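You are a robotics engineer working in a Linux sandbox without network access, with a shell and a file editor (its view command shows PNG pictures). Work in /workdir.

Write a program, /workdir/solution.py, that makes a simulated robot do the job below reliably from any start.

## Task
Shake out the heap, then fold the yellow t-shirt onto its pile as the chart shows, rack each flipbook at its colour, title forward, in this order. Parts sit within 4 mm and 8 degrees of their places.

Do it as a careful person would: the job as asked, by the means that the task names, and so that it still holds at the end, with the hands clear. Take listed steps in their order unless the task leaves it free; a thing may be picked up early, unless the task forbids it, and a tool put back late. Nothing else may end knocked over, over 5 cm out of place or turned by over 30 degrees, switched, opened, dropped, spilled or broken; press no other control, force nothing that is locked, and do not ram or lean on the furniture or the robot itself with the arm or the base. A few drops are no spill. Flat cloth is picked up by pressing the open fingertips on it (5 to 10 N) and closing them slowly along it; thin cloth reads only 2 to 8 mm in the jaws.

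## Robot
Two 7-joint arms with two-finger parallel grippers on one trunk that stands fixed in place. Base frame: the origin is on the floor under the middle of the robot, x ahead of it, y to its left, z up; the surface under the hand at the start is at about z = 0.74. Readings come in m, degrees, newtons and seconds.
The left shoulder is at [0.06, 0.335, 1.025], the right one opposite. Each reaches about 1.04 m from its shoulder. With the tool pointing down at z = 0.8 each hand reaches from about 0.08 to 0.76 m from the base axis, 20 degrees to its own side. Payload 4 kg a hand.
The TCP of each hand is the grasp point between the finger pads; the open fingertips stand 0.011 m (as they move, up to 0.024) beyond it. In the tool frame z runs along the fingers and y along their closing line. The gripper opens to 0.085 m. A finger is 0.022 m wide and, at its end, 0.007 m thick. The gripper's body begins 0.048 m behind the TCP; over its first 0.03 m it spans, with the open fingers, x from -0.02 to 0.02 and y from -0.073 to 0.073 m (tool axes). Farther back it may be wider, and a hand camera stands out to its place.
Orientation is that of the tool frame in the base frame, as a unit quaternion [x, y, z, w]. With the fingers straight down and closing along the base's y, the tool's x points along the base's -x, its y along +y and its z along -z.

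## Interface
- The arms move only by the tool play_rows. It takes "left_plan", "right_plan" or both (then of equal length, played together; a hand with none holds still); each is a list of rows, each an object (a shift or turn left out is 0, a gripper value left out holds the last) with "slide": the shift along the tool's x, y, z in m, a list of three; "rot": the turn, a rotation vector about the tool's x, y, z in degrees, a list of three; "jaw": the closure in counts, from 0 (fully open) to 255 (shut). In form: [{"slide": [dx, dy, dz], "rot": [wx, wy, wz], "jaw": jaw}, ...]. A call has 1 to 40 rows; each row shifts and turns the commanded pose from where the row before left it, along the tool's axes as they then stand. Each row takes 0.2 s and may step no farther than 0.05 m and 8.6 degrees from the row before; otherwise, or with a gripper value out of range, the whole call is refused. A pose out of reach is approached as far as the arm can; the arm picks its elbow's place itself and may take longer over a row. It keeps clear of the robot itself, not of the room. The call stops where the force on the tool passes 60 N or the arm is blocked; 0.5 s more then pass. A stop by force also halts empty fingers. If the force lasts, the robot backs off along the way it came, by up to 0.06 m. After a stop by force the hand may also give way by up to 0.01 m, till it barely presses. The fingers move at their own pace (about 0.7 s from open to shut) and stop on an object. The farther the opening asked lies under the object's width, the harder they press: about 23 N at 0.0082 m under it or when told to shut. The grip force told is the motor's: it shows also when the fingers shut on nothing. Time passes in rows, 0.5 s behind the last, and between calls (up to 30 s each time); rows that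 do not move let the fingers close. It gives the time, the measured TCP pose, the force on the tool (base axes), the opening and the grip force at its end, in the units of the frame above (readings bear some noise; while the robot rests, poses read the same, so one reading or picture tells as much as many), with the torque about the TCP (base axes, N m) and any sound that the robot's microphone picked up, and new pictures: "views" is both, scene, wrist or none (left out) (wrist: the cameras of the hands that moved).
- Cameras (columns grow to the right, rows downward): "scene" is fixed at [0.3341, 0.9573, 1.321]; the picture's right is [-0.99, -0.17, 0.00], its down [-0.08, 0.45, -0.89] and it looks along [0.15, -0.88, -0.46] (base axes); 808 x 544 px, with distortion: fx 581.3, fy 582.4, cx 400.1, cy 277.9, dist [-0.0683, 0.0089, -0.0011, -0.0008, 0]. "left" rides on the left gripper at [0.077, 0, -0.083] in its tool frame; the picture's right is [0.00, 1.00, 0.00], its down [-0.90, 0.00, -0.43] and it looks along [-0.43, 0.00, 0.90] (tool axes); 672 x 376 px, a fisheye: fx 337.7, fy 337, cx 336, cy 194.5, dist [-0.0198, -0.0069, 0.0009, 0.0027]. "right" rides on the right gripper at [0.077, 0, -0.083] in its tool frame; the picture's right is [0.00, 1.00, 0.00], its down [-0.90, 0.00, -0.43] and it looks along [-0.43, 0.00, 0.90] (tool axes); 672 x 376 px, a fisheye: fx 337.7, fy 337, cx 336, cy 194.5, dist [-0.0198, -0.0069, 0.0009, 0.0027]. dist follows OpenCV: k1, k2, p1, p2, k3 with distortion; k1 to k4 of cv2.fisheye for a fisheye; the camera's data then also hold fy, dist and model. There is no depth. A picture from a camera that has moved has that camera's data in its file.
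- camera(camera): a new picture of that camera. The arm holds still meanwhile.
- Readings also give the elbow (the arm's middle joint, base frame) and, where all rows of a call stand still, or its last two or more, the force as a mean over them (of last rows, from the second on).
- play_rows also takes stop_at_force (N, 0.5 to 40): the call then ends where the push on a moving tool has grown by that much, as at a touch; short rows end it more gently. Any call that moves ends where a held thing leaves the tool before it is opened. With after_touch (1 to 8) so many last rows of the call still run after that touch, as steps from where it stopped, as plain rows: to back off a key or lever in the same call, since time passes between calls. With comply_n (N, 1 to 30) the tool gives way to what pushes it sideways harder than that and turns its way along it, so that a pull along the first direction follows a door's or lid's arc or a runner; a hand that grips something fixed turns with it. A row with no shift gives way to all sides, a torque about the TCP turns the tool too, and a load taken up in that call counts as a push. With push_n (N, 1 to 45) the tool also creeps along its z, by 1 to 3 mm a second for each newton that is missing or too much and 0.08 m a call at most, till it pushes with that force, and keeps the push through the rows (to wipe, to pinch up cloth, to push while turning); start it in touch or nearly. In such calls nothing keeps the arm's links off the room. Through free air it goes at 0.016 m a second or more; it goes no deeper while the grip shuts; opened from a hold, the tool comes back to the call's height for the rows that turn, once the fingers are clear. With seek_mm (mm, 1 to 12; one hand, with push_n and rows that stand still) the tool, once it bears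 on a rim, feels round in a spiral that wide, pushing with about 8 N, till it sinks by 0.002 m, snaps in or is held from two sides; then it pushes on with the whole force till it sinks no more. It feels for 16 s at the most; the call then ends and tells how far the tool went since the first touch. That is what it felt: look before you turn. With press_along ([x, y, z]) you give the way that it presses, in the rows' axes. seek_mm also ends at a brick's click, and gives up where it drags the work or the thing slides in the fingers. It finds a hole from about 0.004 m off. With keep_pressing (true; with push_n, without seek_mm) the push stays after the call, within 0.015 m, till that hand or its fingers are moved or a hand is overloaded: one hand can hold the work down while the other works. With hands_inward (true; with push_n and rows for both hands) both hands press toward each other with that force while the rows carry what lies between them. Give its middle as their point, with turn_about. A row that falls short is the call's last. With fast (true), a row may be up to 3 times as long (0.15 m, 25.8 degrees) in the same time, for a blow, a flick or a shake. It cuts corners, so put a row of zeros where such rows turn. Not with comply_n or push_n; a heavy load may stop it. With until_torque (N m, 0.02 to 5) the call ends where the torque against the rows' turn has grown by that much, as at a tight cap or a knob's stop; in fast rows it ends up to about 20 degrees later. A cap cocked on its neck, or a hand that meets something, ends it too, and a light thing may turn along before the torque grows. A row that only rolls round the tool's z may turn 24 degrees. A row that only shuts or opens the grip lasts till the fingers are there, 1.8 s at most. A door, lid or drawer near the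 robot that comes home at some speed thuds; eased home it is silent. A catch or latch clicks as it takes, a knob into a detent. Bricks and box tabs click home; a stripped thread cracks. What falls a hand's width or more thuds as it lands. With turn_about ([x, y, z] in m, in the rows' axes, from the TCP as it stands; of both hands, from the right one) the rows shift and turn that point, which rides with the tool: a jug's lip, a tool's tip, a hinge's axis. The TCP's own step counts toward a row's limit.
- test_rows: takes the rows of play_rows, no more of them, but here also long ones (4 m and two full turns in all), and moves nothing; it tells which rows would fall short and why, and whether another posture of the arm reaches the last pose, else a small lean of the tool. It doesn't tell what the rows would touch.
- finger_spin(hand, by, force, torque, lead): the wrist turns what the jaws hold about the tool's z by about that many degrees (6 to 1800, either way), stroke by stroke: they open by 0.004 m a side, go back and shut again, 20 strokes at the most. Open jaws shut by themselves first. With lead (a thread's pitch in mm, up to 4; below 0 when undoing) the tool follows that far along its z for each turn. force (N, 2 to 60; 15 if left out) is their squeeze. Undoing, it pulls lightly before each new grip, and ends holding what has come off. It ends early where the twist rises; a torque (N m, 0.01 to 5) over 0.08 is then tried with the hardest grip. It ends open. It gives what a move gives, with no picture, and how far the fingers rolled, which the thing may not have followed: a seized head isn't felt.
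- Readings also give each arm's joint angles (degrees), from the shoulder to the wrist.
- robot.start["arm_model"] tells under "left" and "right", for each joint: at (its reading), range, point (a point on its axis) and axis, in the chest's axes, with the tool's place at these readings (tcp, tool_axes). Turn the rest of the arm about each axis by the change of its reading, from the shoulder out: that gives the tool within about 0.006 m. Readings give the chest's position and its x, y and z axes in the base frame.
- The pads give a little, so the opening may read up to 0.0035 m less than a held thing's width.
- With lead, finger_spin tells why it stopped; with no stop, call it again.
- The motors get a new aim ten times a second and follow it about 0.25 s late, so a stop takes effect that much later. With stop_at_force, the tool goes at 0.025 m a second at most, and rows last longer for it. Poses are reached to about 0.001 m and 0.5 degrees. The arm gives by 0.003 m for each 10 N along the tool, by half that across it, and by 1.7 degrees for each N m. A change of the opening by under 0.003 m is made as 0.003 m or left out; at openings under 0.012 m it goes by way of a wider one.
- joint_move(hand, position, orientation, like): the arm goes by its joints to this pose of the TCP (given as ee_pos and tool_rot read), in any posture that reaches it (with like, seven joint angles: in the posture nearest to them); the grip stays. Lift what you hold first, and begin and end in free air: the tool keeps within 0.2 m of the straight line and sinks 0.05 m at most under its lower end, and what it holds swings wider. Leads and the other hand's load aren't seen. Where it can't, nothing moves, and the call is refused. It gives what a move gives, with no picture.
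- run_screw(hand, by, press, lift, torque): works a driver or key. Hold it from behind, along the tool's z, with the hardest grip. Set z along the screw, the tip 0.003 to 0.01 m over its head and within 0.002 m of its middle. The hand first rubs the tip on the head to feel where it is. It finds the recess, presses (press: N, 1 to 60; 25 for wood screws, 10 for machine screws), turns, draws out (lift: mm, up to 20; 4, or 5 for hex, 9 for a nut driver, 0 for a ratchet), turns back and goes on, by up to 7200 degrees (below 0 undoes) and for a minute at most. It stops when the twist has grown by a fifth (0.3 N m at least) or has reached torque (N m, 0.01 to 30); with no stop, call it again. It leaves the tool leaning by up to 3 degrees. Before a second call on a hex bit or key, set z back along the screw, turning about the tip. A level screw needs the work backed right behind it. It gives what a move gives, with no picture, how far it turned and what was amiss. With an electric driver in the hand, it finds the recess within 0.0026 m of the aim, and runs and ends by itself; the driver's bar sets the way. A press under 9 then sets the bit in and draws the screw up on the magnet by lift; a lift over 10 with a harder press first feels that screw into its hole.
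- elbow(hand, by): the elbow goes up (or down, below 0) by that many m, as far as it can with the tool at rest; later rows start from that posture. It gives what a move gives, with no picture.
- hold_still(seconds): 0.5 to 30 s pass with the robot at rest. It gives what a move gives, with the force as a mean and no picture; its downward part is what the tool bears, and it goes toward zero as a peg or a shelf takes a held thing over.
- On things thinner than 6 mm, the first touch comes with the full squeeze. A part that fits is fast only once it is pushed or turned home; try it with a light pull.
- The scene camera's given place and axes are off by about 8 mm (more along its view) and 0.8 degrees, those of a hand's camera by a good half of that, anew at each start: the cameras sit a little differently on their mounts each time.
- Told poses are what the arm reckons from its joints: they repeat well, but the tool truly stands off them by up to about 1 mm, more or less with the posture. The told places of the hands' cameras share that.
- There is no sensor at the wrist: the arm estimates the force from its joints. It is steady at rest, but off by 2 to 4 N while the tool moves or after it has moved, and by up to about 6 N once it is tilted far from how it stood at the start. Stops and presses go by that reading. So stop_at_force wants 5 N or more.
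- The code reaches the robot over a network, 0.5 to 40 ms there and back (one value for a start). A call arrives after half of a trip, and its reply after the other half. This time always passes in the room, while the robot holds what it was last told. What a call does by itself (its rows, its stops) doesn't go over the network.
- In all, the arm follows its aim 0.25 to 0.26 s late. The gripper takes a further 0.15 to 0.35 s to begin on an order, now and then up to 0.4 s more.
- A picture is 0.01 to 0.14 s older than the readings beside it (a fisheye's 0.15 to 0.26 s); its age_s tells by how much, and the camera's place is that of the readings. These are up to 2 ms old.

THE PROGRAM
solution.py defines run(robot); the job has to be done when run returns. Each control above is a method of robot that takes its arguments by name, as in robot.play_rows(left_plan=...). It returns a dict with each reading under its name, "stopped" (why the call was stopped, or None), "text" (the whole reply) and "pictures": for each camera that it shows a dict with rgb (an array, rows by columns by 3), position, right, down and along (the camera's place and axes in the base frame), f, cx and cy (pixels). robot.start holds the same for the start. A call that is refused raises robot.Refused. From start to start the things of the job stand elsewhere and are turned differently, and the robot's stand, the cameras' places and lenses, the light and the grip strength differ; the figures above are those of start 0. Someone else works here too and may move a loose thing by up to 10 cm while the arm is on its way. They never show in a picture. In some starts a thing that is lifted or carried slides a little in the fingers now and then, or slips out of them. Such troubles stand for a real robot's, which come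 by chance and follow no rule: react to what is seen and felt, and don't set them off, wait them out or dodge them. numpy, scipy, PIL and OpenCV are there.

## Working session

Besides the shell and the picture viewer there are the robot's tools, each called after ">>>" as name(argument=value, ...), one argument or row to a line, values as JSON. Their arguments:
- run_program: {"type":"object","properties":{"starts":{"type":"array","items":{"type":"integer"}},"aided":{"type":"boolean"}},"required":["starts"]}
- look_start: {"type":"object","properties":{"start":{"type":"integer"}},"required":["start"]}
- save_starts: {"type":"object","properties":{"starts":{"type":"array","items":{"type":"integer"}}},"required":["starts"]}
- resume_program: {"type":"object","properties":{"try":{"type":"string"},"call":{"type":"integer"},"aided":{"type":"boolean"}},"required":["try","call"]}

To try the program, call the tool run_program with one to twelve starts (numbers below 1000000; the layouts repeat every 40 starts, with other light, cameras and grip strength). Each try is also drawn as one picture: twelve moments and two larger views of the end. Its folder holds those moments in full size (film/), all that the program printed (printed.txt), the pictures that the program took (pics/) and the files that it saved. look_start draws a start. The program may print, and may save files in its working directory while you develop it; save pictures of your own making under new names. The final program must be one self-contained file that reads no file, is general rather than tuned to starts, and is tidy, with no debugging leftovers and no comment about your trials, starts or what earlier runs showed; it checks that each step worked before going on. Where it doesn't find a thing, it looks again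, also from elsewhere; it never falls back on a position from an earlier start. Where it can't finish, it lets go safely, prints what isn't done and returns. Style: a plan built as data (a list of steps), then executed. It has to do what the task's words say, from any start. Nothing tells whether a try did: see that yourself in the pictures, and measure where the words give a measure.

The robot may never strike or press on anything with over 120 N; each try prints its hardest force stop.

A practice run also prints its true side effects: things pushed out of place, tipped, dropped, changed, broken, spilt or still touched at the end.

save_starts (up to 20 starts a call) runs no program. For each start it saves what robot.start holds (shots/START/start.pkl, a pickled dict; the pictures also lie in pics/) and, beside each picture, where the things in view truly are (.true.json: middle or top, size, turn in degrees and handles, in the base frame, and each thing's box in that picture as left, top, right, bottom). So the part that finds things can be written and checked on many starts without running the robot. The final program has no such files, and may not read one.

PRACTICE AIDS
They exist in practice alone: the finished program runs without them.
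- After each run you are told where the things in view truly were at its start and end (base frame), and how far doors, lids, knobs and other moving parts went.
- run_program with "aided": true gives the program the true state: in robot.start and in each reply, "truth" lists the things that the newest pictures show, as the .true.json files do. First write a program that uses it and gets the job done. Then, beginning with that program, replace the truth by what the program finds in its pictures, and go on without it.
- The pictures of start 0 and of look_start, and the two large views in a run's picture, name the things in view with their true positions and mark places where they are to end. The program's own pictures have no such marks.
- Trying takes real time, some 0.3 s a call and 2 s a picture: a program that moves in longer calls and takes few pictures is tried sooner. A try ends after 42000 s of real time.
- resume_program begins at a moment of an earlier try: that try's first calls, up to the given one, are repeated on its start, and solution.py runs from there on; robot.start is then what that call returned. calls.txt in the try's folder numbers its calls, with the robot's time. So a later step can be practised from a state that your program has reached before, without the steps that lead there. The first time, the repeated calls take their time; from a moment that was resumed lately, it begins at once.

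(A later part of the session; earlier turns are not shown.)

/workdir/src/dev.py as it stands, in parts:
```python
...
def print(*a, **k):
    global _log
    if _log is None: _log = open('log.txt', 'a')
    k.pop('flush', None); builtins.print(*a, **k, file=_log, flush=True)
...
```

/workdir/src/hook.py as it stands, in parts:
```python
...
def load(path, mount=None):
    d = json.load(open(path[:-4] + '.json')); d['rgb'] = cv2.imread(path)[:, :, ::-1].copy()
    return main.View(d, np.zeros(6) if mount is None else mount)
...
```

```bash
cd /workdir; cat src/parts/62_cloth.py src/parts/64_spread.py src/parts/90_plan.py
```

```text
# ---------------------------------------------------------------- handling cloth

HOVER = 0.15
PINCH_JAW = 175


def has_cloth(job, hand):
    return 0.0004 < job.rig.opening(hand) < 0.025


def check_hold(job):
    for hand in job.holding:
        if not has_cloth(job, hand):
            raise Trouble(f"the {hand} hand lost the shirt")


def press_and_pinch(job, hand, point, axes, jaw):
    """Press the open fingertips on the cloth, shut them, and shut them home just above the table."""
    rig = job.rig
    rig.follow({hand: [(*tips_at(point, axes, clear), jaw) for clear in (0.03, 0.004)]})
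    rig.call("play_rows", **{hand + "_plan": [{"jaw": jaw}] * 2 + [{"jaw": SHUT}]}, push_n=7,
             press_along=(axes.T @ -UP).tolist())
    rig.aims.pop(hand, None)
    rig.move({hand: rig.shifted(hand, 0.02 * UP)})
    rig.jaws({hand: SHUT})


def pinch(job, grips, jaw=PINCH_JAW, clear=None):
    """Pinch the cloth up at {hand: (point, axes)}: by feel, or with the fingertips `clear` of the table."""
    rig = job.rig
    hovers = {hand: within_reach(hand, point + HOVER * UP, axes, give=0.06) for hand, (point, axes) in grips.items()}
    for hand in sorted(HANDS, key=lambda hand: abs(job.work.local(rig.pose(hand)[0])[1])):
        if hand in grips:
            rig.travel(hand, *hovers[hand])
        elif hand not in job.holding:
            park(job, hand)
    if clear is not None:
        rig.follow({hand: [(*tips_at(point, axes, above), jaw) for above in (0.05, clear + 0.01, clear)]
                    for hand, (point, axes) in grips.items()})
        rig.jaws({hand: SHUT for hand in grips})
    for hand, (point, axes) in grips.items():
        for width in (min(jaw, 150), 120):
            if clear is None and width > 120 or not has_cloth(job, hand):
                press_and_pinch(job, hand, point, axes, width)
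        if not has_cloth(job, hand):
            raise Missed(f"the {hand} hand got no cloth")
        job.holding.add(hand)


def carry(job, ways, quick=False):
    """Lead the holding hands along their ways and check that the cloth came along."""
    if quick:
        job.rig.dash(ways)
    else:
        job.rig.follow(ways, twist=8.4)
    check_hold(job)


def release(job, away=None, jaw=165, hands=None):
    """Open the holding hands and draw them up, each first a little along its own way `away`."""
    rig, hands = job.rig, hands or sorted(job.holding)
    job.holding -= set(hands)
    rig.jaws({hand: jaw for hand in hands})
    ways = {}
    for hand in hands:
        aside = away[hand] if away else np.zeros(3)
        rise = max(0.03, TABLE + HOVER + 0.02 - rig.tips(hand)[2])
        top = within_reach(hand, rig.tips(hand) + aside + rise * UP, rig.pose(hand)[1], give=0.1)
        ways[hand] = [rig.shifted(hand, aside + 0.02 * UP), top, (*top, OPEN)]
    rig.follow(ways, step=0.07, twist=16.0, slack=0.03, fast=True)


def abreast(job, stations, toe=0.0):
    """Ways for both hands side by side in the work frame, through (ahead, half their distance, height, lean)."""
    return {hand: [within_reach(hand, job.work.point(ahead, SIDE[hand] * half, TABLE + height),
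                                facing(job.work.heading - SIDE[hand] * toe, lean))
                   for ahead, half, height, lean in stations] for hand in HANDS}


def shake(job, stroke, times):
    """Jerk what the hands hold up and down."""
    ways = {}
    for hand in job.holding:
        high = within_reach(hand, job.rig.tips(hand) + stroke * UP, job.rig.pose(hand)[1], give=0.06)
        ways[hand] = ([high] * 2 + [job.rig.pose(hand)] * 2) * times
    carry(job, ways, quick=True)


def grip_toward(hand, point, inward, lean=12):
    """A grip whose fingers lean into the cloth as far as the arm's own direction allows."""
    heading = bearing(hand, point)
    heading += np.clip(wrap(heading_of(inward) - heading), -20, 20) * (abs(wrap(heading_of(inward) - heading)) < 90)
    return point, facing(heading, lean_for(hand, [point], heading, lean))


def let_go(job):
    """After a trouble: lay down what cloth is held, open the hands and lift them clear."""
    rig = job.rig
    try:
        held = [hand for hand in job.holding if has_cloth(job, hand)]
        if held and max(rig.tips(hand)[2] for hand in held) > TABLE + 0.13:
            middle = np.mean([rig.tips(hand) for hand in job.holding], 0)
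            spots = (job.work.point(0.36, 0, max(middle[2], TABLE + 0.3)), job.work.point(0.1, 0, TABLE + 0.07))
            rig.follow({hand: [within_reach(hand, spot + 0.7 * (rig.tips(hand) - middle), facing(0, 20), give=0.1)
                               for spot in spots] for hand in job.holding}, slack=0.05)
            job.last_seen = job.work.point(0.22)
    except Trouble as trouble:
        print(f"The shirt could not be laid down gently: {trouble}")
    job.holding = set()
    for hand in HANDS:
        try:
            if rig.tips(hand)[2] < TABLE + HOVER + 0.03:
                rig.jaws({hand: max(OPEN, int(228 - 2700 * (rig.opening(hand) + 0.012)))})
                top = within_reach(hand, at_height(rig.tips(hand), TABLE + 0.2), rig.pose(hand)[1], give=0.1)
                rig.move({hand: top}, slack=0.05)
            rig.jaws({hand: OPEN})
        except Trouble as trouble:
            print(f"The {hand} hand could not be drawn back: {trouble}")
# ---------------------------------------------------------------- shaking out and spreading

PATIENCE = 1000.0       # seconds after which no new round of spreading begins


def loose_tip(job, shape):
    """Where to take hold: the far tip of a shirt that is laid out, or the end of a heap's long axis."""
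    offsets = (shape.inside - shape.centre)[:, :2]
    axis = np.linalg.eigh(np.cov(offsets.T))[1][:, 1]
    axis *= np.sign(axis @ vec(-1.0, 1.0))
    local = Frame(shape.centre, heading_of(axis)).local(shape.outline)
    if shape.area > 0.045 or np.ptp(local[:, 0]) > 0.3:
        ahead, left = job.work.local(shape.outline).T
        beyond = np.maximum(ahead - 0.44, np.linalg.norm(shape.outline - SHOULDER["right"], axis=1) - 0.98)
        return shape.inset(shape.outline[(ahead - 0.5 * left - 10 * np.maximum(beyond, 0)).argmax()], 0.022)
    rim = shape.outline[(np.abs(local[:, 1] + 0.008) < 0.012) & (local[:, 0] > 0)]
    return at_height(rim.mean(0) - 0.012 * unit(rim.mean(0) - shape.centre), TABLE)


def off_board(job, point):
    """The point, moved to the left as far as the fingers need to clear the pile's board."""
    ahead, left = job.pile.local(point)
    return job.pile.point(ahead, max(left, BESIDE_PILE + 0.004)) if abs(ahead) < 0.17 and left > 0.09 else point


def glance(job, ahead):
    """The shape of the shirt that the right hand holds on the table, as the left hand sees it."""
    rig, work = job.rig, job.work
    job.last_seen = work.point(ahead, -0.05)
    rig.move({"left": sight("left", work.point(ahead - 0.02, 0.11, TABLE + 0.42), work.point(ahead, 0.05))},
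             step=0.07, twist=14.0, fast=True)
    view = hide_furniture(job, rig.look("left"))
    shapes = yellow_shapes([view], Patch(work.moved(ahead, -0.03), 0.25, 0.33, TABLE + 0.004, 0.002))
    if not shapes:
        raise Trouble("the held shirt is not to be seen")
    return shapes[0]


def shake_and_drag(job, shape, point):
    """Shake the shirt by one point in the right hand and drag it out long across the table."""
    def aloft(ahead, left, height, lean):
        spot = job.work.point(ahead, left, TABLE + height)
        return within_reach("right", spot, facing(bearing("right", spot), lean), give=0.2)

    grip = grip_toward("right", off_board(job, point), shape.centre - point, 15)
    lift = [within_reach("right", grip[0] + 0.25 * UP, grip[1], give=0.1), aloft(0.33, -0.05, 0.52, 50)]
    drag = [aloft(0.33, 0.16, 0.48, 45), aloft(0.37, -0.2, 0.09, 15), aloft(0.37, -0.3, 0.045, 15)]
    park(job, "left")
    pinch(job, {"right": grip})
    carry(job, {"right": lift})
    shake(job, 0.11, 2)
    carry(job, {"right": drag})


def shake_and_lay(job, half):
    """Shake the shirt between both hands, `half` to each side, and lay it down toward the robot."""
    rig = job.rig
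    lift = {hand: [within_reach(hand, rig.tips(hand) + 0.11 * UP, rig.pose(hand)[1], give=0.04)] for hand in HANDS}
    hang = abreast(job, [(0.36, half, 0.4, 30)], toe=10)
    lay = abreast(job, [(0.42, half, 0.31, 30), (0.16, half - 0.02, 0.08, 15), (0.075, min(half, 0.18), 0.025, 10)], toe=10)
    carry(job, {hand: lift[hand] + hang[hand] for hand in HANDS})
    shake(job, 0.09, 2)
    carry(job, lay)


def shake_out(job, shape, point):
    """Keep one point in the right hand while the left takes tips, until the shirt has hung by both cuffs."""
    rig, work = job.rig, job.work
    shake_and_drag(job, shape, point)
    shape = glance(job, 0.34)
    tip = shape.inset(shape.farthest(rig.tips("right")), 0.024)
    grip, half = grip_toward("left", tip, tip - SHOULDER["left"], 10), np.inf
    for lays in range(3):
        pinch(job, {"left": grip})
        half = min(half, np.linalg.norm(rig.tips("left") - rig.tips("right")) / 2 + (0.03 if lays else 0.004))
        shake_and_lay(job, half)
        held = rig.tips("left")
        release(job, jaw=140, hands=["left"])
        shape = glance(job, 0.24)
        miss, hem = fit_hem(shape, work.heading + np.arange(-14, 15, 2), 0.16)
        corners = [np.linalg.norm((shape.outline - hem.point(0, side * BODY_HALF))[:, :2], axis=1).min() for side in (1, -1)]
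        far = shape.outline[work.local(shape.outline)[:, 0].argmax()]
        print("lay", lays, round(half, 3), "miss", round(miss, 4), np.round(corners, 3), work.local(far), work.local(shape.centre))
        if miss < 0.011 and max(corners) < 0.019:
            break
        if miss < 0.018:
            tip = shape.inset(shape.nearest(held), 0.008)
        elif lays == 0 and work.local(far)[1] > work.local(shape.centre)[1]:
            corner = shape.farthest(rig.tips("right"), near=far)
            tip = shape.inset(corner, 0.024)
        else:
            break
        grip = grip_toward("left", tip, shape.centre - tip)
    release(job, jaw=140)


def lay_by_hem(job, shape, hem):
    """Lift the shirt by its hem corners, shake it and lay it down away from the robot."""
    local, grips = hem.local(shape.outline), {}
    for hand, side in SIDE.items():
        ahead, left = local[(local[:, 0] + side * local[:, 1] - 9 * (local[:, 0] < -0.07)).argmax()]
        point = hem.point(ahead - 0.02, left - side * 0.02)
        heading = (hem.heading + bearing(hand, point)) / 2
        grips[hand] = point, facing(heading, lean_for(hand, [point], heading, 15))
    half = np.linalg.norm(grips["left"][0] - grips["right"][0]) / 2 + 0.003
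    start = np.mean([job.work.local(point)[0] for point, _ in grips.values()])
    lift = abreast(job, [(start - 0.05, half, 0.12, 15), (0.17, half, 0.46, 15)])
    lay = abreast(job, [(0.0, half, 0.42, 5), (0.32, half, 0.07, 20), (0.415, half, 0.006, 20)])
    pinch(job, grips, clear=0.0015)
    carry(job, lift)
    shake(job, 0.06, 1)
    carry(job, lay)
    release(job)
    job.last_seen = job.work.point(0.2)


def spread_shirt(job):
    """Look, and take the next step toward a shirt that lies flat, face down, with its collar near."""
    work, hem_lays = job.work, 0
    while job.rig.state["time"] < PATIENCE:
        shape = find_shirt(job)
        miss, hem = fit_hem(shape, work.heading + np.arange(-50, 51, 2), 0.09)
        print("hem miss", miss, hem.heading)
        flat = flat_frame(shape, hem) if miss < 0.013 else None
        if flat and shows_print(shape, flat):
            cuff = shape.outline[flat.local(shape.outline)[:, 1].argmax()]
            shake_out(job, shape, shape.inset(cuff, 0.018))
            hem_lays = 0
        elif flat and abs(flat.heading - work.heading) < 8 and abs(work.local(flat.point(SLEEVE_AT))[1]) < 0.022:
            job.shirt, job.spread = flat, shape
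            return
        elif miss < 0.013 and hem_lays < 2:
            lay_by_hem(job, shape, hem)
            hem_lays += 1
        else:
            shake_out(job, shape, loose_tip(job, shape))
            hem_lays = 0
    raise Trouble("the shirt would not lie flat")
# ---------------------------------------------------------------- the plan

def clear_hands(job):
    for hand in HANDS:
        park(job, hand)


# A step is tried up to `tries` times, each time from the step named `again_from`.
Step = namedtuple("Step", "name action needs tries again_from", defaults=(None,))

FIND_RACK, FIND_PILE = "find the rack", "find the pile"
SPREAD = "shake the shirt out and spread it face down"
LEFT_IN, RIGHT_IN, HEM_UP = "fold the left side in", "fold the right side in", "fold the hem up"
STACK = "turn the shirt over onto its pile"
BOOKS = [f"rack the book of pocket {slot + 1}" for slot in range(len(DOTS))]

PLAN = [
    Step(FIND_RACK, survey_rack, None, 2),
    Step(FIND_PILE, survey_pile, FIND_RACK, 2),
    Step(SPREAD, spread_shirt, FIND_PILE, 4),
    Step(LEFT_IN, partial(fold_side, side=1), SPREAD, 3, SPREAD),
    Step(RIGHT_IN, partial(fold_side, side=-1), LEFT_IN, 3, SPREAD),
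    Step(HEM_UP, fold_hem, RIGHT_IN, 3, SPREAD),
    Step(STACK, stack_shirt, HEM_UP, 3, SPREAD),
    Step("pat the middle flat", partial(pat_shirt, jaw=170, above=0.016), STACK, 1),
    Step("pat the sides flat", partial(pat_shirt, jaw=OPEN, above=0.014), STACK, 1),
    Step("pat the whole flat", partial(pat_shirt, jaw=90, above=0.011), STACK, 1),
    Step("check that the shirt lies square on its pile", check_stack, STACK, 1),
    *(Step(name, partial(rack_book, slot=slot), FIND_RACK, 4) for slot, name in enumerate(BOOKS)),
    Step("check the rack", check_rack, FIND_RACK, 2, BOOKS[0]),
    Step("take the hands clear", clear_hands, FIND_PILE, 2),
]


def execute(job, plan):
    """Run the steps in order; returns the names of those that are not done."""
    names = [step.name for step in plan]
    done, failures, index = {None}, Counter(), 0
    while index < len(plan):
        step = plan[index]
        index += 1
        done.discard(step.name)
        if step.needs not in done or failures[step.name] >= step.tries:
            continue
        try:
            step.action(job)
            done.add(step.name)
        except Trouble as trouble:
            print(f"Trouble at '{step.name}': {trouble}")
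            let_go(job)
            failures[step.name] += 1
            if failures[step.name] < step.tries:
                index = names.index(step.name if isinstance(trouble, Missed) else step.again_from or step.name)
    return [name for name in names if name not in done]


def run(robot):
    undone = execute(Job(robot), PLAN)
    print("Not done: " + "; ".join(undone) if undone else "All steps are done.")
```

```bash
cd /workdir; cat src/parts/66_fold.py src/hook.py tmp/body_full.py src/pack.py
```

```text
# ---------------------------------------------------------------- folding and stacking

SIDE_FOLD_AT = 0.086    # from the shirt's middle
FOLD_SLACK = 0.02       # the cloth that the bend of a side fold takes up
HEM_OVERLAP = 0.008


def look_at_shirt(job, ahead, height=0.5, z=TABLE + 0.01):
    shape = observe(job, job.shirt.point(ahead), height=height, z=z)
    if shape is None:
        raise Trouble("the shirt is not where it was")
    job.last_seen, job.shirt = shape.centre, through_collar(shape, job.shirt)
    return shape


def side_moves(job, side, sleeve, corner):
    """Share a side between the hands: the far hand takes the hem's corner or, if that is too far, the sleeve."""
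    near, far = HANDS[::side]

    def move(hand, points, inward, lean):
        heading = job.shirt.heading - SIDE[hand] * inward
        return *points, (heading, lean_for(hand, points, heading, lean))

    across = {hand: abs(bearing(hand, job.shirt.point(SLEEVE_AT)) - job.shirt.heading) for hand in HANDS}
    for inward in (20, 28, 36):
        reaching = move(far, corner, inward, 15)
        if reaching[2][1] <= 20 + inward:
            return {near: move(near, sleeve, max(20, 2 * across[near] - 90), 20), far: reaching}
    return {far: move(far, sleeve, across[far] + 6, 40), near: move(near, corner, 10, 25)}


def fold_over(job, side, moves, clear):
    """Pinch the shirt's side and carry it over in arcs; `moves` gives each hand's start, end and grip."""
    grips, arcs = {}, {}
    for hand, (start, end, (heading, lean)) in moves.items():
        grips[hand] = start, facing(heading, lean)
        arcs[hand] = []
        for share in np.arange(1, 7) / 6:
            height = 0.37 * np.linalg.norm(end - start) * np.sin(np.pi * share) + 0.02 * share
            spot = (start + end) / 2 + (start - end) / 2 * np.cos(np.pi * share) + height * UP
            turned = heading + 1.5 * share * (job.shirt.heading - heading)
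            upright = share * abs(heading - job.shirt.heading) / 170
            arcs[hand].append(within_reach(hand, spot, tilted(facing(turned), heading, lean * (1 - upright))))
    pinch(job, grips, clear=clear)
    carry(job, arcs)
    release(job, {hand: -side * 0.02 * job.shirt.axes[:, 1] for hand in moves}, jaw=185)


def fold_alone(job, side, start, end, lean, clear):
    """Carry one point of a side over, with the hand that reaches it best."""
    leans = {hand: lean_for(hand, [start, end], job.shirt.heading, lean) for hand in HANDS}
    hand = min(HANDS, key=lambda hand: leans[hand] - 15 * (SIDE[hand] == side))
    fold_over(job, side, {hand: (start, end, (job.shirt.heading, leans[hand]))}, clear)


def room_beside(job, side):
    """How far from the shirt's middle a hand can pinch a sleeve, clear of the books or the pile's board."""
    spot = job.shirt.point(SLEEVE_AT)
    if side > 0:
        return -job.rack.local(spot)[1] - 0.07 - 0.082
    return job.pile.local(spot)[1] - BESIDE_PILE


def fold_side(job, side):
    """Fold one side in by its sleeve and its hem corner, both at once."""
    shape, shirt = look_at_shirt(job, 0.21), job.shirt
    start = min(job.spread.side_edge(shirt, SLEEVE_AT, side, 0.004) - 0.008, room_beside(job, side))
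    sleeve = [shirt.point(SLEEVE_AT, side * across) for across in (start, 2 * (SIDE_FOLD_AT + FOLD_SLACK) - start)]
    hem_at = shape.end_edge(shirt, side * 0.125, 1) - 0.02
    tucked = shirt.point(hem_at - 0.014, -side * HEM_OVERLAP)
    corner = [shirt.point(hem_at, side * (shape.side_edge(shirt, hem_at, side) - 0.01)), tucked]
    print("side grips", [move[2] for move in side_moves(job, side, sleeve, corner).values()])
    fold_over(job, side, side_moves(job, side, sleeve, corner), 0.0015)
    for tucks in range(3):
        shape, shirt = look_at_shirt(job, 0.21), job.shirt
        along, across = (shirt.local(shape.outline) * (1, side)).T
        widest = (across * (along < 0.24)).argmax()
        hem_edge = shape.side_edge(shirt, hem_at, side)
        print("edges", side, round(start, 3), np.round([shape.side_edge(shirt, at, side) for at in (0.07, 0.13, 0.22, 0.31, hem_at)], 3), round(across[widest], 3))
        if across[widest] > SIDE_FOLD_AT + 0.03:
            tuck = [shirt.point(along[widest], side * at) for at in (across[widest] - 0.008, 0.02)]
        elif hem_edge > SIDE_FOLD_AT + 0.005:
            tuck = [shirt.point(hem_at, side * min(2 * hem_edge - BODY_HALF + 0.008, hem_edge - 0.008)), tucked]
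        else:
            return
        if tucks < 2:
            fold_alone(job, side, *tuck, 20, 0.0025)
    raise Trouble("the side would not stay folded in")


def fold_hem(job):
    """Take the hem where the side flaps lie on it and lay it down below the collar, turning it over."""
    shape, shirt = look_at_shirt(job, 0.21), job.shirt
    collar, hem = shape.end_edge(shirt, 0.0, -1, 0.07), shape.end_edge(shirt, 0.0, 1, 0.04)
    start = hem - 0.019
    end = collar + 2 * (FOLDED_LONG + 0.008) - (hem - collar) + 0.019
    left, right = (shape.side_edge(shirt, start - 0.005, side) for side in (1, -1))
    first = (left - right) / 2
    last = (shape.side_edge(shirt, 0.1, 1, 0.04) - shape.side_edge(shirt, 0.1, -1, 0.04)) / 2
    offset, lean = max((left + right) / 2 - 0.016, 0.04), 40
    grips, arcs = {}, {}
    for hand, side in SIDE.items():
        point, heading = shirt.point(start, first + side * offset), shirt.heading - side * 45
        grips[hand] = point, facing(heading, lean_for(hand, [point], heading, lean))
        arcs[hand] = []
        for share in vec(25, 50, 75, 100, 125, 150, 165, 180) / 180:
            ahead = (start + end) / 2 + (start - end) / 2 * np.cos(np.pi * share)
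            height = 0.4 * (start - end) * np.sin(np.pi * share) + 0.03 * share
            axes = tilted(facing(heading - side * 75 * share), heading - side * 40 * min(1, 1.5 * share), lean)
            spot = shirt.point(ahead, first + (last - first) * share + side * offset, TABLE + height)
            arcs[hand].append(within_reach(hand, spot, axes))
    pinch(job, grips, jaw=125, clear=0.003)
    carry(job, arcs)
    release(job, {hand: shirt.axes @ vec(-0.02, 0, 0) for hand in HANDS}, jaw=175)


def stack_shirt(job):
    """Lift the folded shirt by the corners of its fold and lay it, turned over, on the pile."""
    shape = look_at_shirt(job, 0.12, 0.4, TABLE + 0.02)
    packet, length, width = box_of(shape, job.shirt.heading)
    print("packet", packet.origin, packet.heading, length, width, shape.area / length / width)
    if abs(length - FOLDED_LONG) > 0.03 or abs(width - 2 * FOLDED_HALF) > 0.03:
        raise Trouble("the folded shirt is not of the chart's size")
    points = {}
    for hand, side in SIDE.items():
        across = side * (shape.side_edge(packet, length / 2 - 0.035, side) - 0.026)
        points[hand] = packet.point(shape.end_edge(packet, across, 1) - 0.011, across)
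    half = np.linalg.norm(points["left"] - points["right"]) / 2 + 0.001
    fold = Frame((points["left"] + points["right"]) / 2, packet.heading)
    splay = {"left": 28, "right": 24}

    def both(frame, ahead, z):
        poses = {}
        for hand, side in SIDE.items():
            point = frame.point(ahead, side * half, z)
            lean = np.interp(np.linalg.norm(point - SHOULDER[hand]), (0.98, 1.04), (splay[hand], 0))
            poses[hand] = within_reach(hand, point, facing(frame.heading - side * 90, lean), give=0.02)
        return poses

    pile, reach = job.pile, length / 2
    cruise = PILE_TOP + length + 0.02
    lift = [both(fold, -0.03, TABLE + 0.08), both(fold, -0.1, TABLE + 0.17), both(fold, -0.13, cruise)]
    lay = [both(pile, reach + 0.025, cruise), both(pile, reach + 0.025, cruise),
           both(pile, reach + 0.025, PILE_TOP + length - 0.012), both(pile, reach - 0.025, PILE_TOP + length - 0.067),
           both(pile, 0.065 - reach, PILE_TOP + 0.045), both(pile, 0.017 - reach, PILE_TOP + 0.014)]
    grips = {}
    for hand, side in SIDE.items():
        heading = packet.heading - side * 90
        grips[hand] = points[hand], facing(heading, lean_for(hand, [points[hand]], heading, splay[hand]))
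    pinch(job, grips, jaw=140, clear=0.004)
    carry(job, {hand: [station[hand] for station in lift + lay[:2]] for hand in HANDS})
    job.rig.follow({hand: [station[hand] for station in lay[2:]] for hand in HANDS}, step=0.035)
    check_hold(job)
    release(job, {hand: pile.axes @ vec(-0.012, SIDE[hand] * 0.005, 0) for hand in HANDS}, jaw=160)


def pat_shirt(job, jaw, above):
    """Pat the stacked shirt flat with the fingertips, down to `above` the pile."""
    spots = [job.pile.point(ahead, 0.0, PILE_TOP + above) for ahead in (0.04, 0.01, -0.02, -0.05, -0.08)]
    axes = facing(job.pile.heading, lean_for("right", spots, job.pile.heading))
    park(job, "left")
    job.rig.travel("right", *within_reach("right", spots[0] + 0.13 * UP, axes))
    way = [(*tips_at(spot, axes, clear), jaw) for spot in spots for clear in (0.04, 0.0, 0.0, 0.04)]
    job.rig.follow({"right": way + [(*within_reach("right", spots[-1] + 0.13 * UP, axes), OPEN)]})


def check_stack(job):
    park(job, "left")
    shape = look_at_pile(job, job.pile, PILE_TOP + 0.012)
    if shape is None:
        raise Trouble("the pile is not to be seen")
    local = job.pile.local(shape.outline)
    print("stacked", local.min(0), local.max(0))
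    if (np.abs(local).max(0) - (FOLDED_LONG / 2, FOLDED_HALF)).max() > 0.025:
        raise Trouble("the shirt hangs over its pile")
"""dev logging around main"""
import sys, os, time, builtins, json, pickle, traceback
if 'main' not in sys.modules: sys.path.insert(0, '/workdir/src')
import numpy as np, cv2
np.set_printoptions(precision=4, suppress=True, linewidth=200)
import main
from main import *
_log = None
def log(*a):
    global _log
    if _log is None: _log = open('log.txt', 'a')
    builtins.print(*a, file=_log, flush=True)
def start_no(): return int(os.getcwd().split('start')[-1].split('_')[0])
def run_no(): return int(os.path.basename(os.getcwd()).split('_')[0])
N = [0]
def install():
    main.print = log
    inner = main.Rig.call
    def call(self, control, **kw):
        t = time.time(); f = sys._getframe(1); names = []
        while f and len(names) < 5:
            if f.f_code.co_filename.endswith(('main.py', 'solution.py')): names.append(f.f_code.co_name)
            f = f.f_back
        try: out = inner(self, control, **kw)
        except main.Trouble as e:
            log('   REFUSED', control, '<'.join(names), str(e)[:300]); raise
        N[0] += 1
        extra = {k: v for k, v in out.items() if not k.startswith(('left_', 'right_', 'chest', 'left j', 'right j')) and k not in ('text', 'truth', 'pictures', 'time', 'stopped', 'taken')}
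        log(N[0], control, kw.get('camera', ''), '<'.join(names), 't %.1f' % self.state['time'], 'real %.0f' % (time.time() - t), out.get('stopped') or '', extra or '')
        for h in main.HANDS:
            if h + '_plan' in kw or kw.get('hand') == h:
                log('      ', h[0], self.pose(h)[0], 'F', self.state[h + '_ft_force'], 'op', self.state[h + '_opening'], self.state[h + '_gripper_force'], 'q', np.round(self.state[h + '_joint angles']).astype(int).tolist())
        if control == 'camera':
            for t_ in out.get('truth') or []:
                if t_['name'] == 'yellow t-shirt': log('       TRUTH', {k: v for k, v in t_.items() if k not in ('name', 'box')})
        return out
    main.Rig.call = call
def load(path, mount=None):
    d = json.load(open(path[:-4] + '.json')); d['rgb'] = cv2.imread(path)[:, :, ::-1].copy()
    return main.View(d, np.zeros(6) if mount is None else mount)
def truth(s):
    T = []
    for c in ('scene', 'left', 'right'):
        try: d = json.load(open(f'/workdir/shots/{s % 40}/pics/000_{c}.true.json'))
        except OSError: continue
        T += [t for t in d['things'] if not any(u['centre'] == t['centre'] for u in T)]
    return T
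def show(path, ims, cols, flip=True):
    ims = [np.clip(i * (255 if i.dtype == bool else 1), 0, 255).astype(np.uint8) for i in ims]
    if flip: ims = [i[::-1, ::-1] for i in ims]
    import cam; cam.save(path, [np.ascontiguousarray(i) for i in ims], cols)
class TimeUp(Exception): pass
def watch(limit_min, scene=('pinch', 'carry', 'release')):
    """scene pictures after cloth moves, overlays of every shape, and a wall-clock limit"""
    t0 = time.time(); K = [0]
    def wrap_(name):
        f = getattr(main, name)
        def g(job, *a, **k):
            if time.time() - t0 > 60 * limit_min: main.PATIENCE = 0
            try: return f(job, *a, **k)
            finally:
                who = sys._getframe(1).f_code.co_name
                if who != 'shake':
                    rgb = job.rig.call('camera', camera='scene')['pictures']['scene']['rgb']
                    cv2.imwrite('s%03d_%s_%s.jpg' % (N[0], who, name), rgb[:, :, ::-1])
        setattr(main, name, g)
    for n in scene: wrap_(n)
    ys = main.yellow_shapes
    def shapes(views, patch):
        out = ys(views, patch)
        im = views[-1].sample(patch.points)[0].copy()
        for sh in out:
            l = patch.frame.local(sh.outline)
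            im[np.round((l[:, 0] - patch.ahead[0]) / patch.pitch).astype(int), np.round((l[:, 1] - patch.left[0]) / patch.pitch).astype(int)] = (0, 0, 255)
        im = np.clip(im, 0, 255).astype(np.uint8)[::-1, ::-1, ::-1].copy()
        cv2.putText(im, '%d@%d' % (start_no(), N[0]), (3, 14), 0, 0.5, (0, 0, 255), 1)
        cv2.imwrite('o%03d.png' % N[0], im)
        pickle.dump(([dict(v.__dict__) for v in views], (patch.frame.origin, patch.frame.heading, patch.ahead[-1], patch.left[-1], patch.z, patch.pitch)), open('v%03d.pkl' % N[0], 'wb'))
        return out
    main.yellow_shapes = shapes
def save_job(job):
    pickle.dump(dict({k: v for k, v in job.__dict__.items() if k != 'rig'}, mounts=job.rig.mounts), open('job%03d.pkl' % N[0], 'wb'))
def load_job(job, path):
    d = pickle.load(open(path, 'rb')); job.rig.mounts.update(d.pop('mounts')); job.__dict__.update(d)
def stepped(plan):
    def w(st):
        def f(job):
            log('STEP', st.name, N[0]); save_job(job); st.action(job)
            if st.name.startswith(('pat', 'turn the')): job.rig.call('camera', camera='scene')
        return st._replace(action=f)
    return [w(s) for s in plan]
def reshape(path):
    vs, (o, h, a, l, z, p) = pickle.load(open(path, 'rb')); views = []
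    for d in vs: v = main.View.__new__(main.View); v.__dict__.update(d); views.append(v)
    return views, main.Patch(main.Frame(o, h), a, l, z, p)
def run(robot):
    if '/runs/' not in os.getcwd(): return main.run(robot)
    install(); watch(75); job = Job(robot)
    try: log('UNDONE', execute(job, stepped(PLAN)))
    except Exception: log(traceback.format_exc())
"""solution.py = main + hook embedded + a dev run body (argv[1] file)"""
import sys
m=open('/workdir/src/main.py').read(); h=open('/workdir/src/hook.py').read(); body=open(sys.argv[1]).read()
open('/workdir/solution.py','w').write(f'''import sys, types, os
def module(name, source):
    made = sys.modules[name] = types.ModuleType(name); exec(compile(source, name + '.py', 'exec'), made.__dict__)
module('main', {m!r})
module('hook', {h!r})
from hook import *
{body}''')
```

```bash
cd /workdir; ls runs/026_start61 | head -80; grep -n "STEP\|mount\|short\|Trouble" runs/026_start61/log.txt | head -80; cat shots/21/pics/000_left.true.json | python3 -c "
import json,sys
d=json.load(sys.stdin)
for t in d['things']: print(t)
"
```

```text
calls.txt
film
film.png
job000.pkl
job022.pkl
job046.pkl
job142.pkl
job144.pkl
job146.pkl
job148.pkl
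job163.pkl
job186.pkl
job201.pkl
job216.pkl
job232.pkl
job247.pkl
job252.pkl
job255.pkl
job272.pkl
job289.pkl
job306.pkl
job323.pkl
job326.pkl
job329.pkl
job332.pkl
job335.pkl
job340.pkl
log.txt
o025.png
o043.png
o046.png
o052.png
o065.png
o081.png
o097.png
o113.png
o123.png
pics
printed.txt
s058_shake_and_drag_pinch.jpg
s060_shake_and_drag_carry.jpg
s063_shake_and_drag_carry.jpg
s071_shake_out_pinch.jpg
s073_shake_and_lay_carry.jpg
s076_shake_and_lay_carry.jpg
s079_shake_out_release.jpg
s087_shake_out_pinch.jpg
s089_shake_and_lay_carry.jpg
s092_shake_and_lay_carry.jpg
s095_shake_out_release.jpg
s103_shake_out_pinch.jpg
s105_shake_and_lay_carry.jpg
s108_shake_and_lay_carry.jpg
s111_shake_out_release.jpg
s116_shake_out_release.jpg
s128_lay_by_hem_pinch.jpg
s130_lay_by_hem_carry.jpg
s133_lay_by_hem_carry.jpg
s136_lay_by_hem_release.jpg
solution.py
v025.pkl
v043.pkl
v046.pkl
v052.pkl
v065.pkl
v081.pkl
v097.pkl
v113.pkl
v123.pkl
1:STEP find the rack 0
34:left mount [ 0.001   0.0045 -0.0058  0.0088 -0.001  -0.0018]
40:STEP find the pile 22
71:right mount [-0.0007 -0.0046 -0.0116 -0.0037 -0.0112  0.0002]
83:STEP shake the shirt out and spread it face down 46
282:Trouble at 'shake the shirt out and spread it face down': the shirt would not lie flat
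295:STEP shake the shirt out and spread it face down 142
296:Trouble at 'shake the shirt out and spread it face down': the shirt would not lie flat
301:STEP shake the shirt out and spread it face down 144
302:Trouble at 'shake the shirt out and spread it face down': the shirt would not lie flat
307:STEP shake the shirt out and spread it face down 146
308:Trouble at 'shake the shirt out and spread it face down': the shirt would not lie flat
313:STEP rack the book of pocket 1 148
338:short 0.0009000000000000119
343:STEP rack the book of pocket 2 163
368:short 0.016199999999999992
371:short 0.01529999999999998
378:short 0.014800000000000035
381:short 0.013900000000000023
388:short -0.0014999999999999458
393:STEP rack the book of pocket 3 186
418:short 0.000500000000000056
423:STEP rack the book of pocket 4 201
448:short 0.00029999999999996696
453:STEP rack the book of pocket 5 216
478:short 0.01880000000000004
481:short 0.0043999999999999595
486:STEP rack the book of pocket 6 232
511:short 0.00029999999999996696
516:STEP check the rack 247
522:Trouble at 'check the rack': 1 of the pockets lack their books
527:STEP rack the book of pocket 1 252
533:STEP rack the book of pocket 2 255
559:Trouble at 'rack the book of pocket 2': the book is not to be seen
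564:STEP rack the book of pocket 2 272
590:Trouble at 'rack the book of pocket 2': the book is not to be seen
595:STEP rack the book of pocket 2 289
621:Trouble at 'rack the book of pocket 2': the book is not to be seen
626:STEP rack the book of pocket 2 306
652:Trouble at 'rack the book of pocket 2': the book is not to be seen
657:STEP rack the book of pocket 3 323
663:STEP rack the book of pocket 4 326
669:STEP rack the book of pocket 5 329
675:STEP rack the book of pocket 6 332
681:STEP check the rack 335
687:Trouble at 'check the rack': 1 of the pockets lack their books
692:STEP take the hands clear 340
{'name': 'yellow t-shirt', 'centre': [0.714, -0.437, 0.774], 'corners': [[0.61, -0.444, 0.742], [0.817, -0.513, 0.745], [0.822, -0.424, 0.753], [0.691, -0.33, 0.749]], 'top_z': 0.86, 'own_corners': [[0.78, -0.416, 0.742], [0.726, -0.432, 0.741], [0.659, -0.355, 0.741], [0.795, -0.497, 0.745]], 'lies_open': 0.21, 'neck': [0.625, -0.459, 0.742], 'box': [11, 220, 95, 327]}
{'name': 'pocket flipbook', 'centre': [0.315, 0.163, 0.801], 'size': [0.056, 0.012, 0.104], 'yaw': -90.0, 'tilt': 0, 'foot_top_z': [0.749, 0.853], 'box': [309, -7, 379, 17]}
{'name': 'pocket flipbook', 'centre': [0.37, 0.247, 0.801], 'size': [0.056, 0.012, 0.104], 'yaw': -90.0, 'tilt': 0, 'foot_top_z': [0.749, 0.853], 'box': [391, 53, 470, 76]}
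{'name': 'pocket flipbook', 'centre': [0.26, 0.163, 0.801], 'size': [0.056, 0.012, 0.104], 'yaw': -90.0, 'tilt': 0, 'foot_top_z': [0.749, 0.853], 'box': [308, -64, 380, -28]}
{'name': 'pocket flipbook', 'centre': [0.37, 0.163, 0.801], 'size': [0.056, 0.012, 0.104], 'yaw': -90.0, 'tilt': 0, 'foot_top_z': [0.749, 0.853], 'box': [310, 52, 377, 69]}
{'name': 'pocket flipbook', 'centre': [0.26, 0.247, 0.801], 'size': [0.056, 0.012, 0.104], 'yaw': -90.0, 'tilt': 0, 'foot_top_z': [0.749, 0.853], 'box': [388, -62, 478, -16]}
{'name': 'pocket flipbook', 'centre': [0.315, 0.247, 0.801], 'size': [0.056, 0.012, 0.104], 'yaw': -90.0, 'tilt': 0, 'foot_top_z': [0.749, 0.853], 'box': [389, -5, 475, 26]}
{'name': 'sales rack', 'centre': [0.483, 0.205, 0.781], 'size': [0.152, 0.132, 0.064], 'yaw': -90.0, 'tilt': 0, 'foot_top_z': [0.749, 0.813], 'box': [312, 97, 443, 221]}
{'name': 'sales rack board', 'centre': [0.395, 0.205, 0.75], 'size': [0.18, 0.33, 0.021], 'yaw': -90.0, 'tilt': 0, 'foot_top_z': [0.74, 0.761], 'box': [290, -55, 476, 205]}
{'name': 'folded yellow t-shirt', 'centre': [0.37, -0.462, 0.78], 'size': [0.189, 0.229, 0.021], 'yaw': -89.0, 'tilt': 0, 'foot_top_z': [0.77, 0.791], 'box': [-36, 21, 47, 176]}
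{'name': 'folded yellow t-shirt', 'centre': [0.38, -0.458, 0.759], 'size': [0.189, 0.229, 0.021], 'yaw': -92.0, 'tilt': 0, 'foot_top_z': [0.747, 0.771], 'box': [-15, 27, 54, 173]}
{'name': 'shirt pile board', 'centre': [0.375, -0.457, 0.744], 'size': [0.23, 0.28, 0.009], 'yaw': -90.0, 'tilt': 0, 'foot_top_z': [0.74, 0.749], 'box': [-36, -4, 84, 184]}
```

```bash
cd /workdir; for s in 48 51 54 60 65 74 73 61 71 77 64 59; do echo $s; grep "mount" runs/026_start$s/log.txt; done; ls runs | tr '\n' ' '
```

```text
48
left mount [ 0.0004  0.0032 -0.0004  0.0084  0.0047  0.0005]
right mount [ 0.0017  0.0006 -0.0054  0.0036 -0.0039  0.002 ]
51
left mount [-0.0006  0.0031 -0.0124  0.0064  0.0032  0.0036]
right mount [-0.0002  0.0014  0.0117 -0.0026 -0.0088 -0.0038]
54
left mount [-0.      0.0003 -0.0027  0.0051  0.001   0.0081]
right mount [ 0.0007 -0.0011 -0.0007  0.0005  0.0042  0.0073]
60
left mount [ 0.001   0.0009 -0.0064 -0.0027 -0.0023  0.0095]
right mount [ 0.0001 -0.0027  0.0002  0.0063  0.0024  0.0073]
65
left mount [-0.0001  0.0026  0.0005 -0.0046  0.0057 -0.0005]
right mount [ 0.0009 -0.0036  0.0043 -0.0019  0.0024  0.0018]
74
left mount [-0.0006  0.0055 -0.004  -0.0051 -0.0051 -0.0078]
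right mount [ 0.0012 -0.0007 -0.0057 -0.0018 -0.0009  0.0018]
73
left mount [-0.002   0.0002  0.008  -0.0025  0.0032  0.0063]
right mount [ 0.0001 -0.0001 -0.0045  0.0016  0.0015  0.015 ]
61
left mount [ 0.001   0.0045 -0.0058  0.0088 -0.001  -0.0018]
right mount [-0.0007 -0.0046 -0.0116 -0.0037 -0.0112  0.0002]
71
left mount [-0.0016  0.0038 -0.008   0.0021 -0.002  -0.0006]
right mount [ 0.0001  0.0022  0.      0.0018 -0.0042 -0.0021]
77
left mount [ 0.0003 -0.0012 -0.008   0.0014  0.0031 -0.0072]
left mount [ 0.0007  0.0068 -0.0091  0.0254  0.0009 -0.0515]
right mount [ 0.0012 -0.0031 -0.0071 -0.004   0.0043  0.0042]
64
left mount [ 0.0079 -0.0052 -0.0042  0.0111 -0.0002 -0.0137]
right mount [ 0.0013 -0.0001  0.0013  0.0051 -0.0009 -0.0034]
59
left mount [ 0.0053 -0.0013 -0.0041 -0.0006  0.0063 -0.0033]
right mount [ 0.0019 -0.0009  0.0112  0.0088 -0.0045  0.0103]
002_start1 004_start0 005_start0 006_start1 006_start18 006_start37 006_start4 006_start7 006_start8 007_start0 007_start39 007_start4 007_start7 007_start8 008_start32 008_start39 008_start46 008_start47 008_start6 008_start7 008_start79 008_start87 009_start47 010_start47 011_start47 012_start47 013_start47 014_start47 015_start47 016_start47 017_start47 018_start47 019_start47 020_start13 020_start18 020_start2 020_start20 020_start31 020_start32 020_start37 020_start47 021_start18 021_start2 021_start31 021_start37 022_start2 022_start28 022_start31 022_start33 022_start37 022_start7 023_start1 023_start13 023_start2 023_start28 023_start31 023_start39 023_start6 023_start7 024_start0 024_start13 024_start19 024_start2 024_start22 024_start24 024_start28 024_start3 024_start31 024_start37 024_start39 024_start7 025_start10 025_start12 025_start15 025_start21 025_start26 025_start29 025_start32 025_start33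 025_start34 025_start4 025_start5 025_start9 026_start48 026_start51 026_start54 026_start59 026_start60 026_start61 026_start64 026_start65 026_start71 026_start73 026_start74 026_start77 
```

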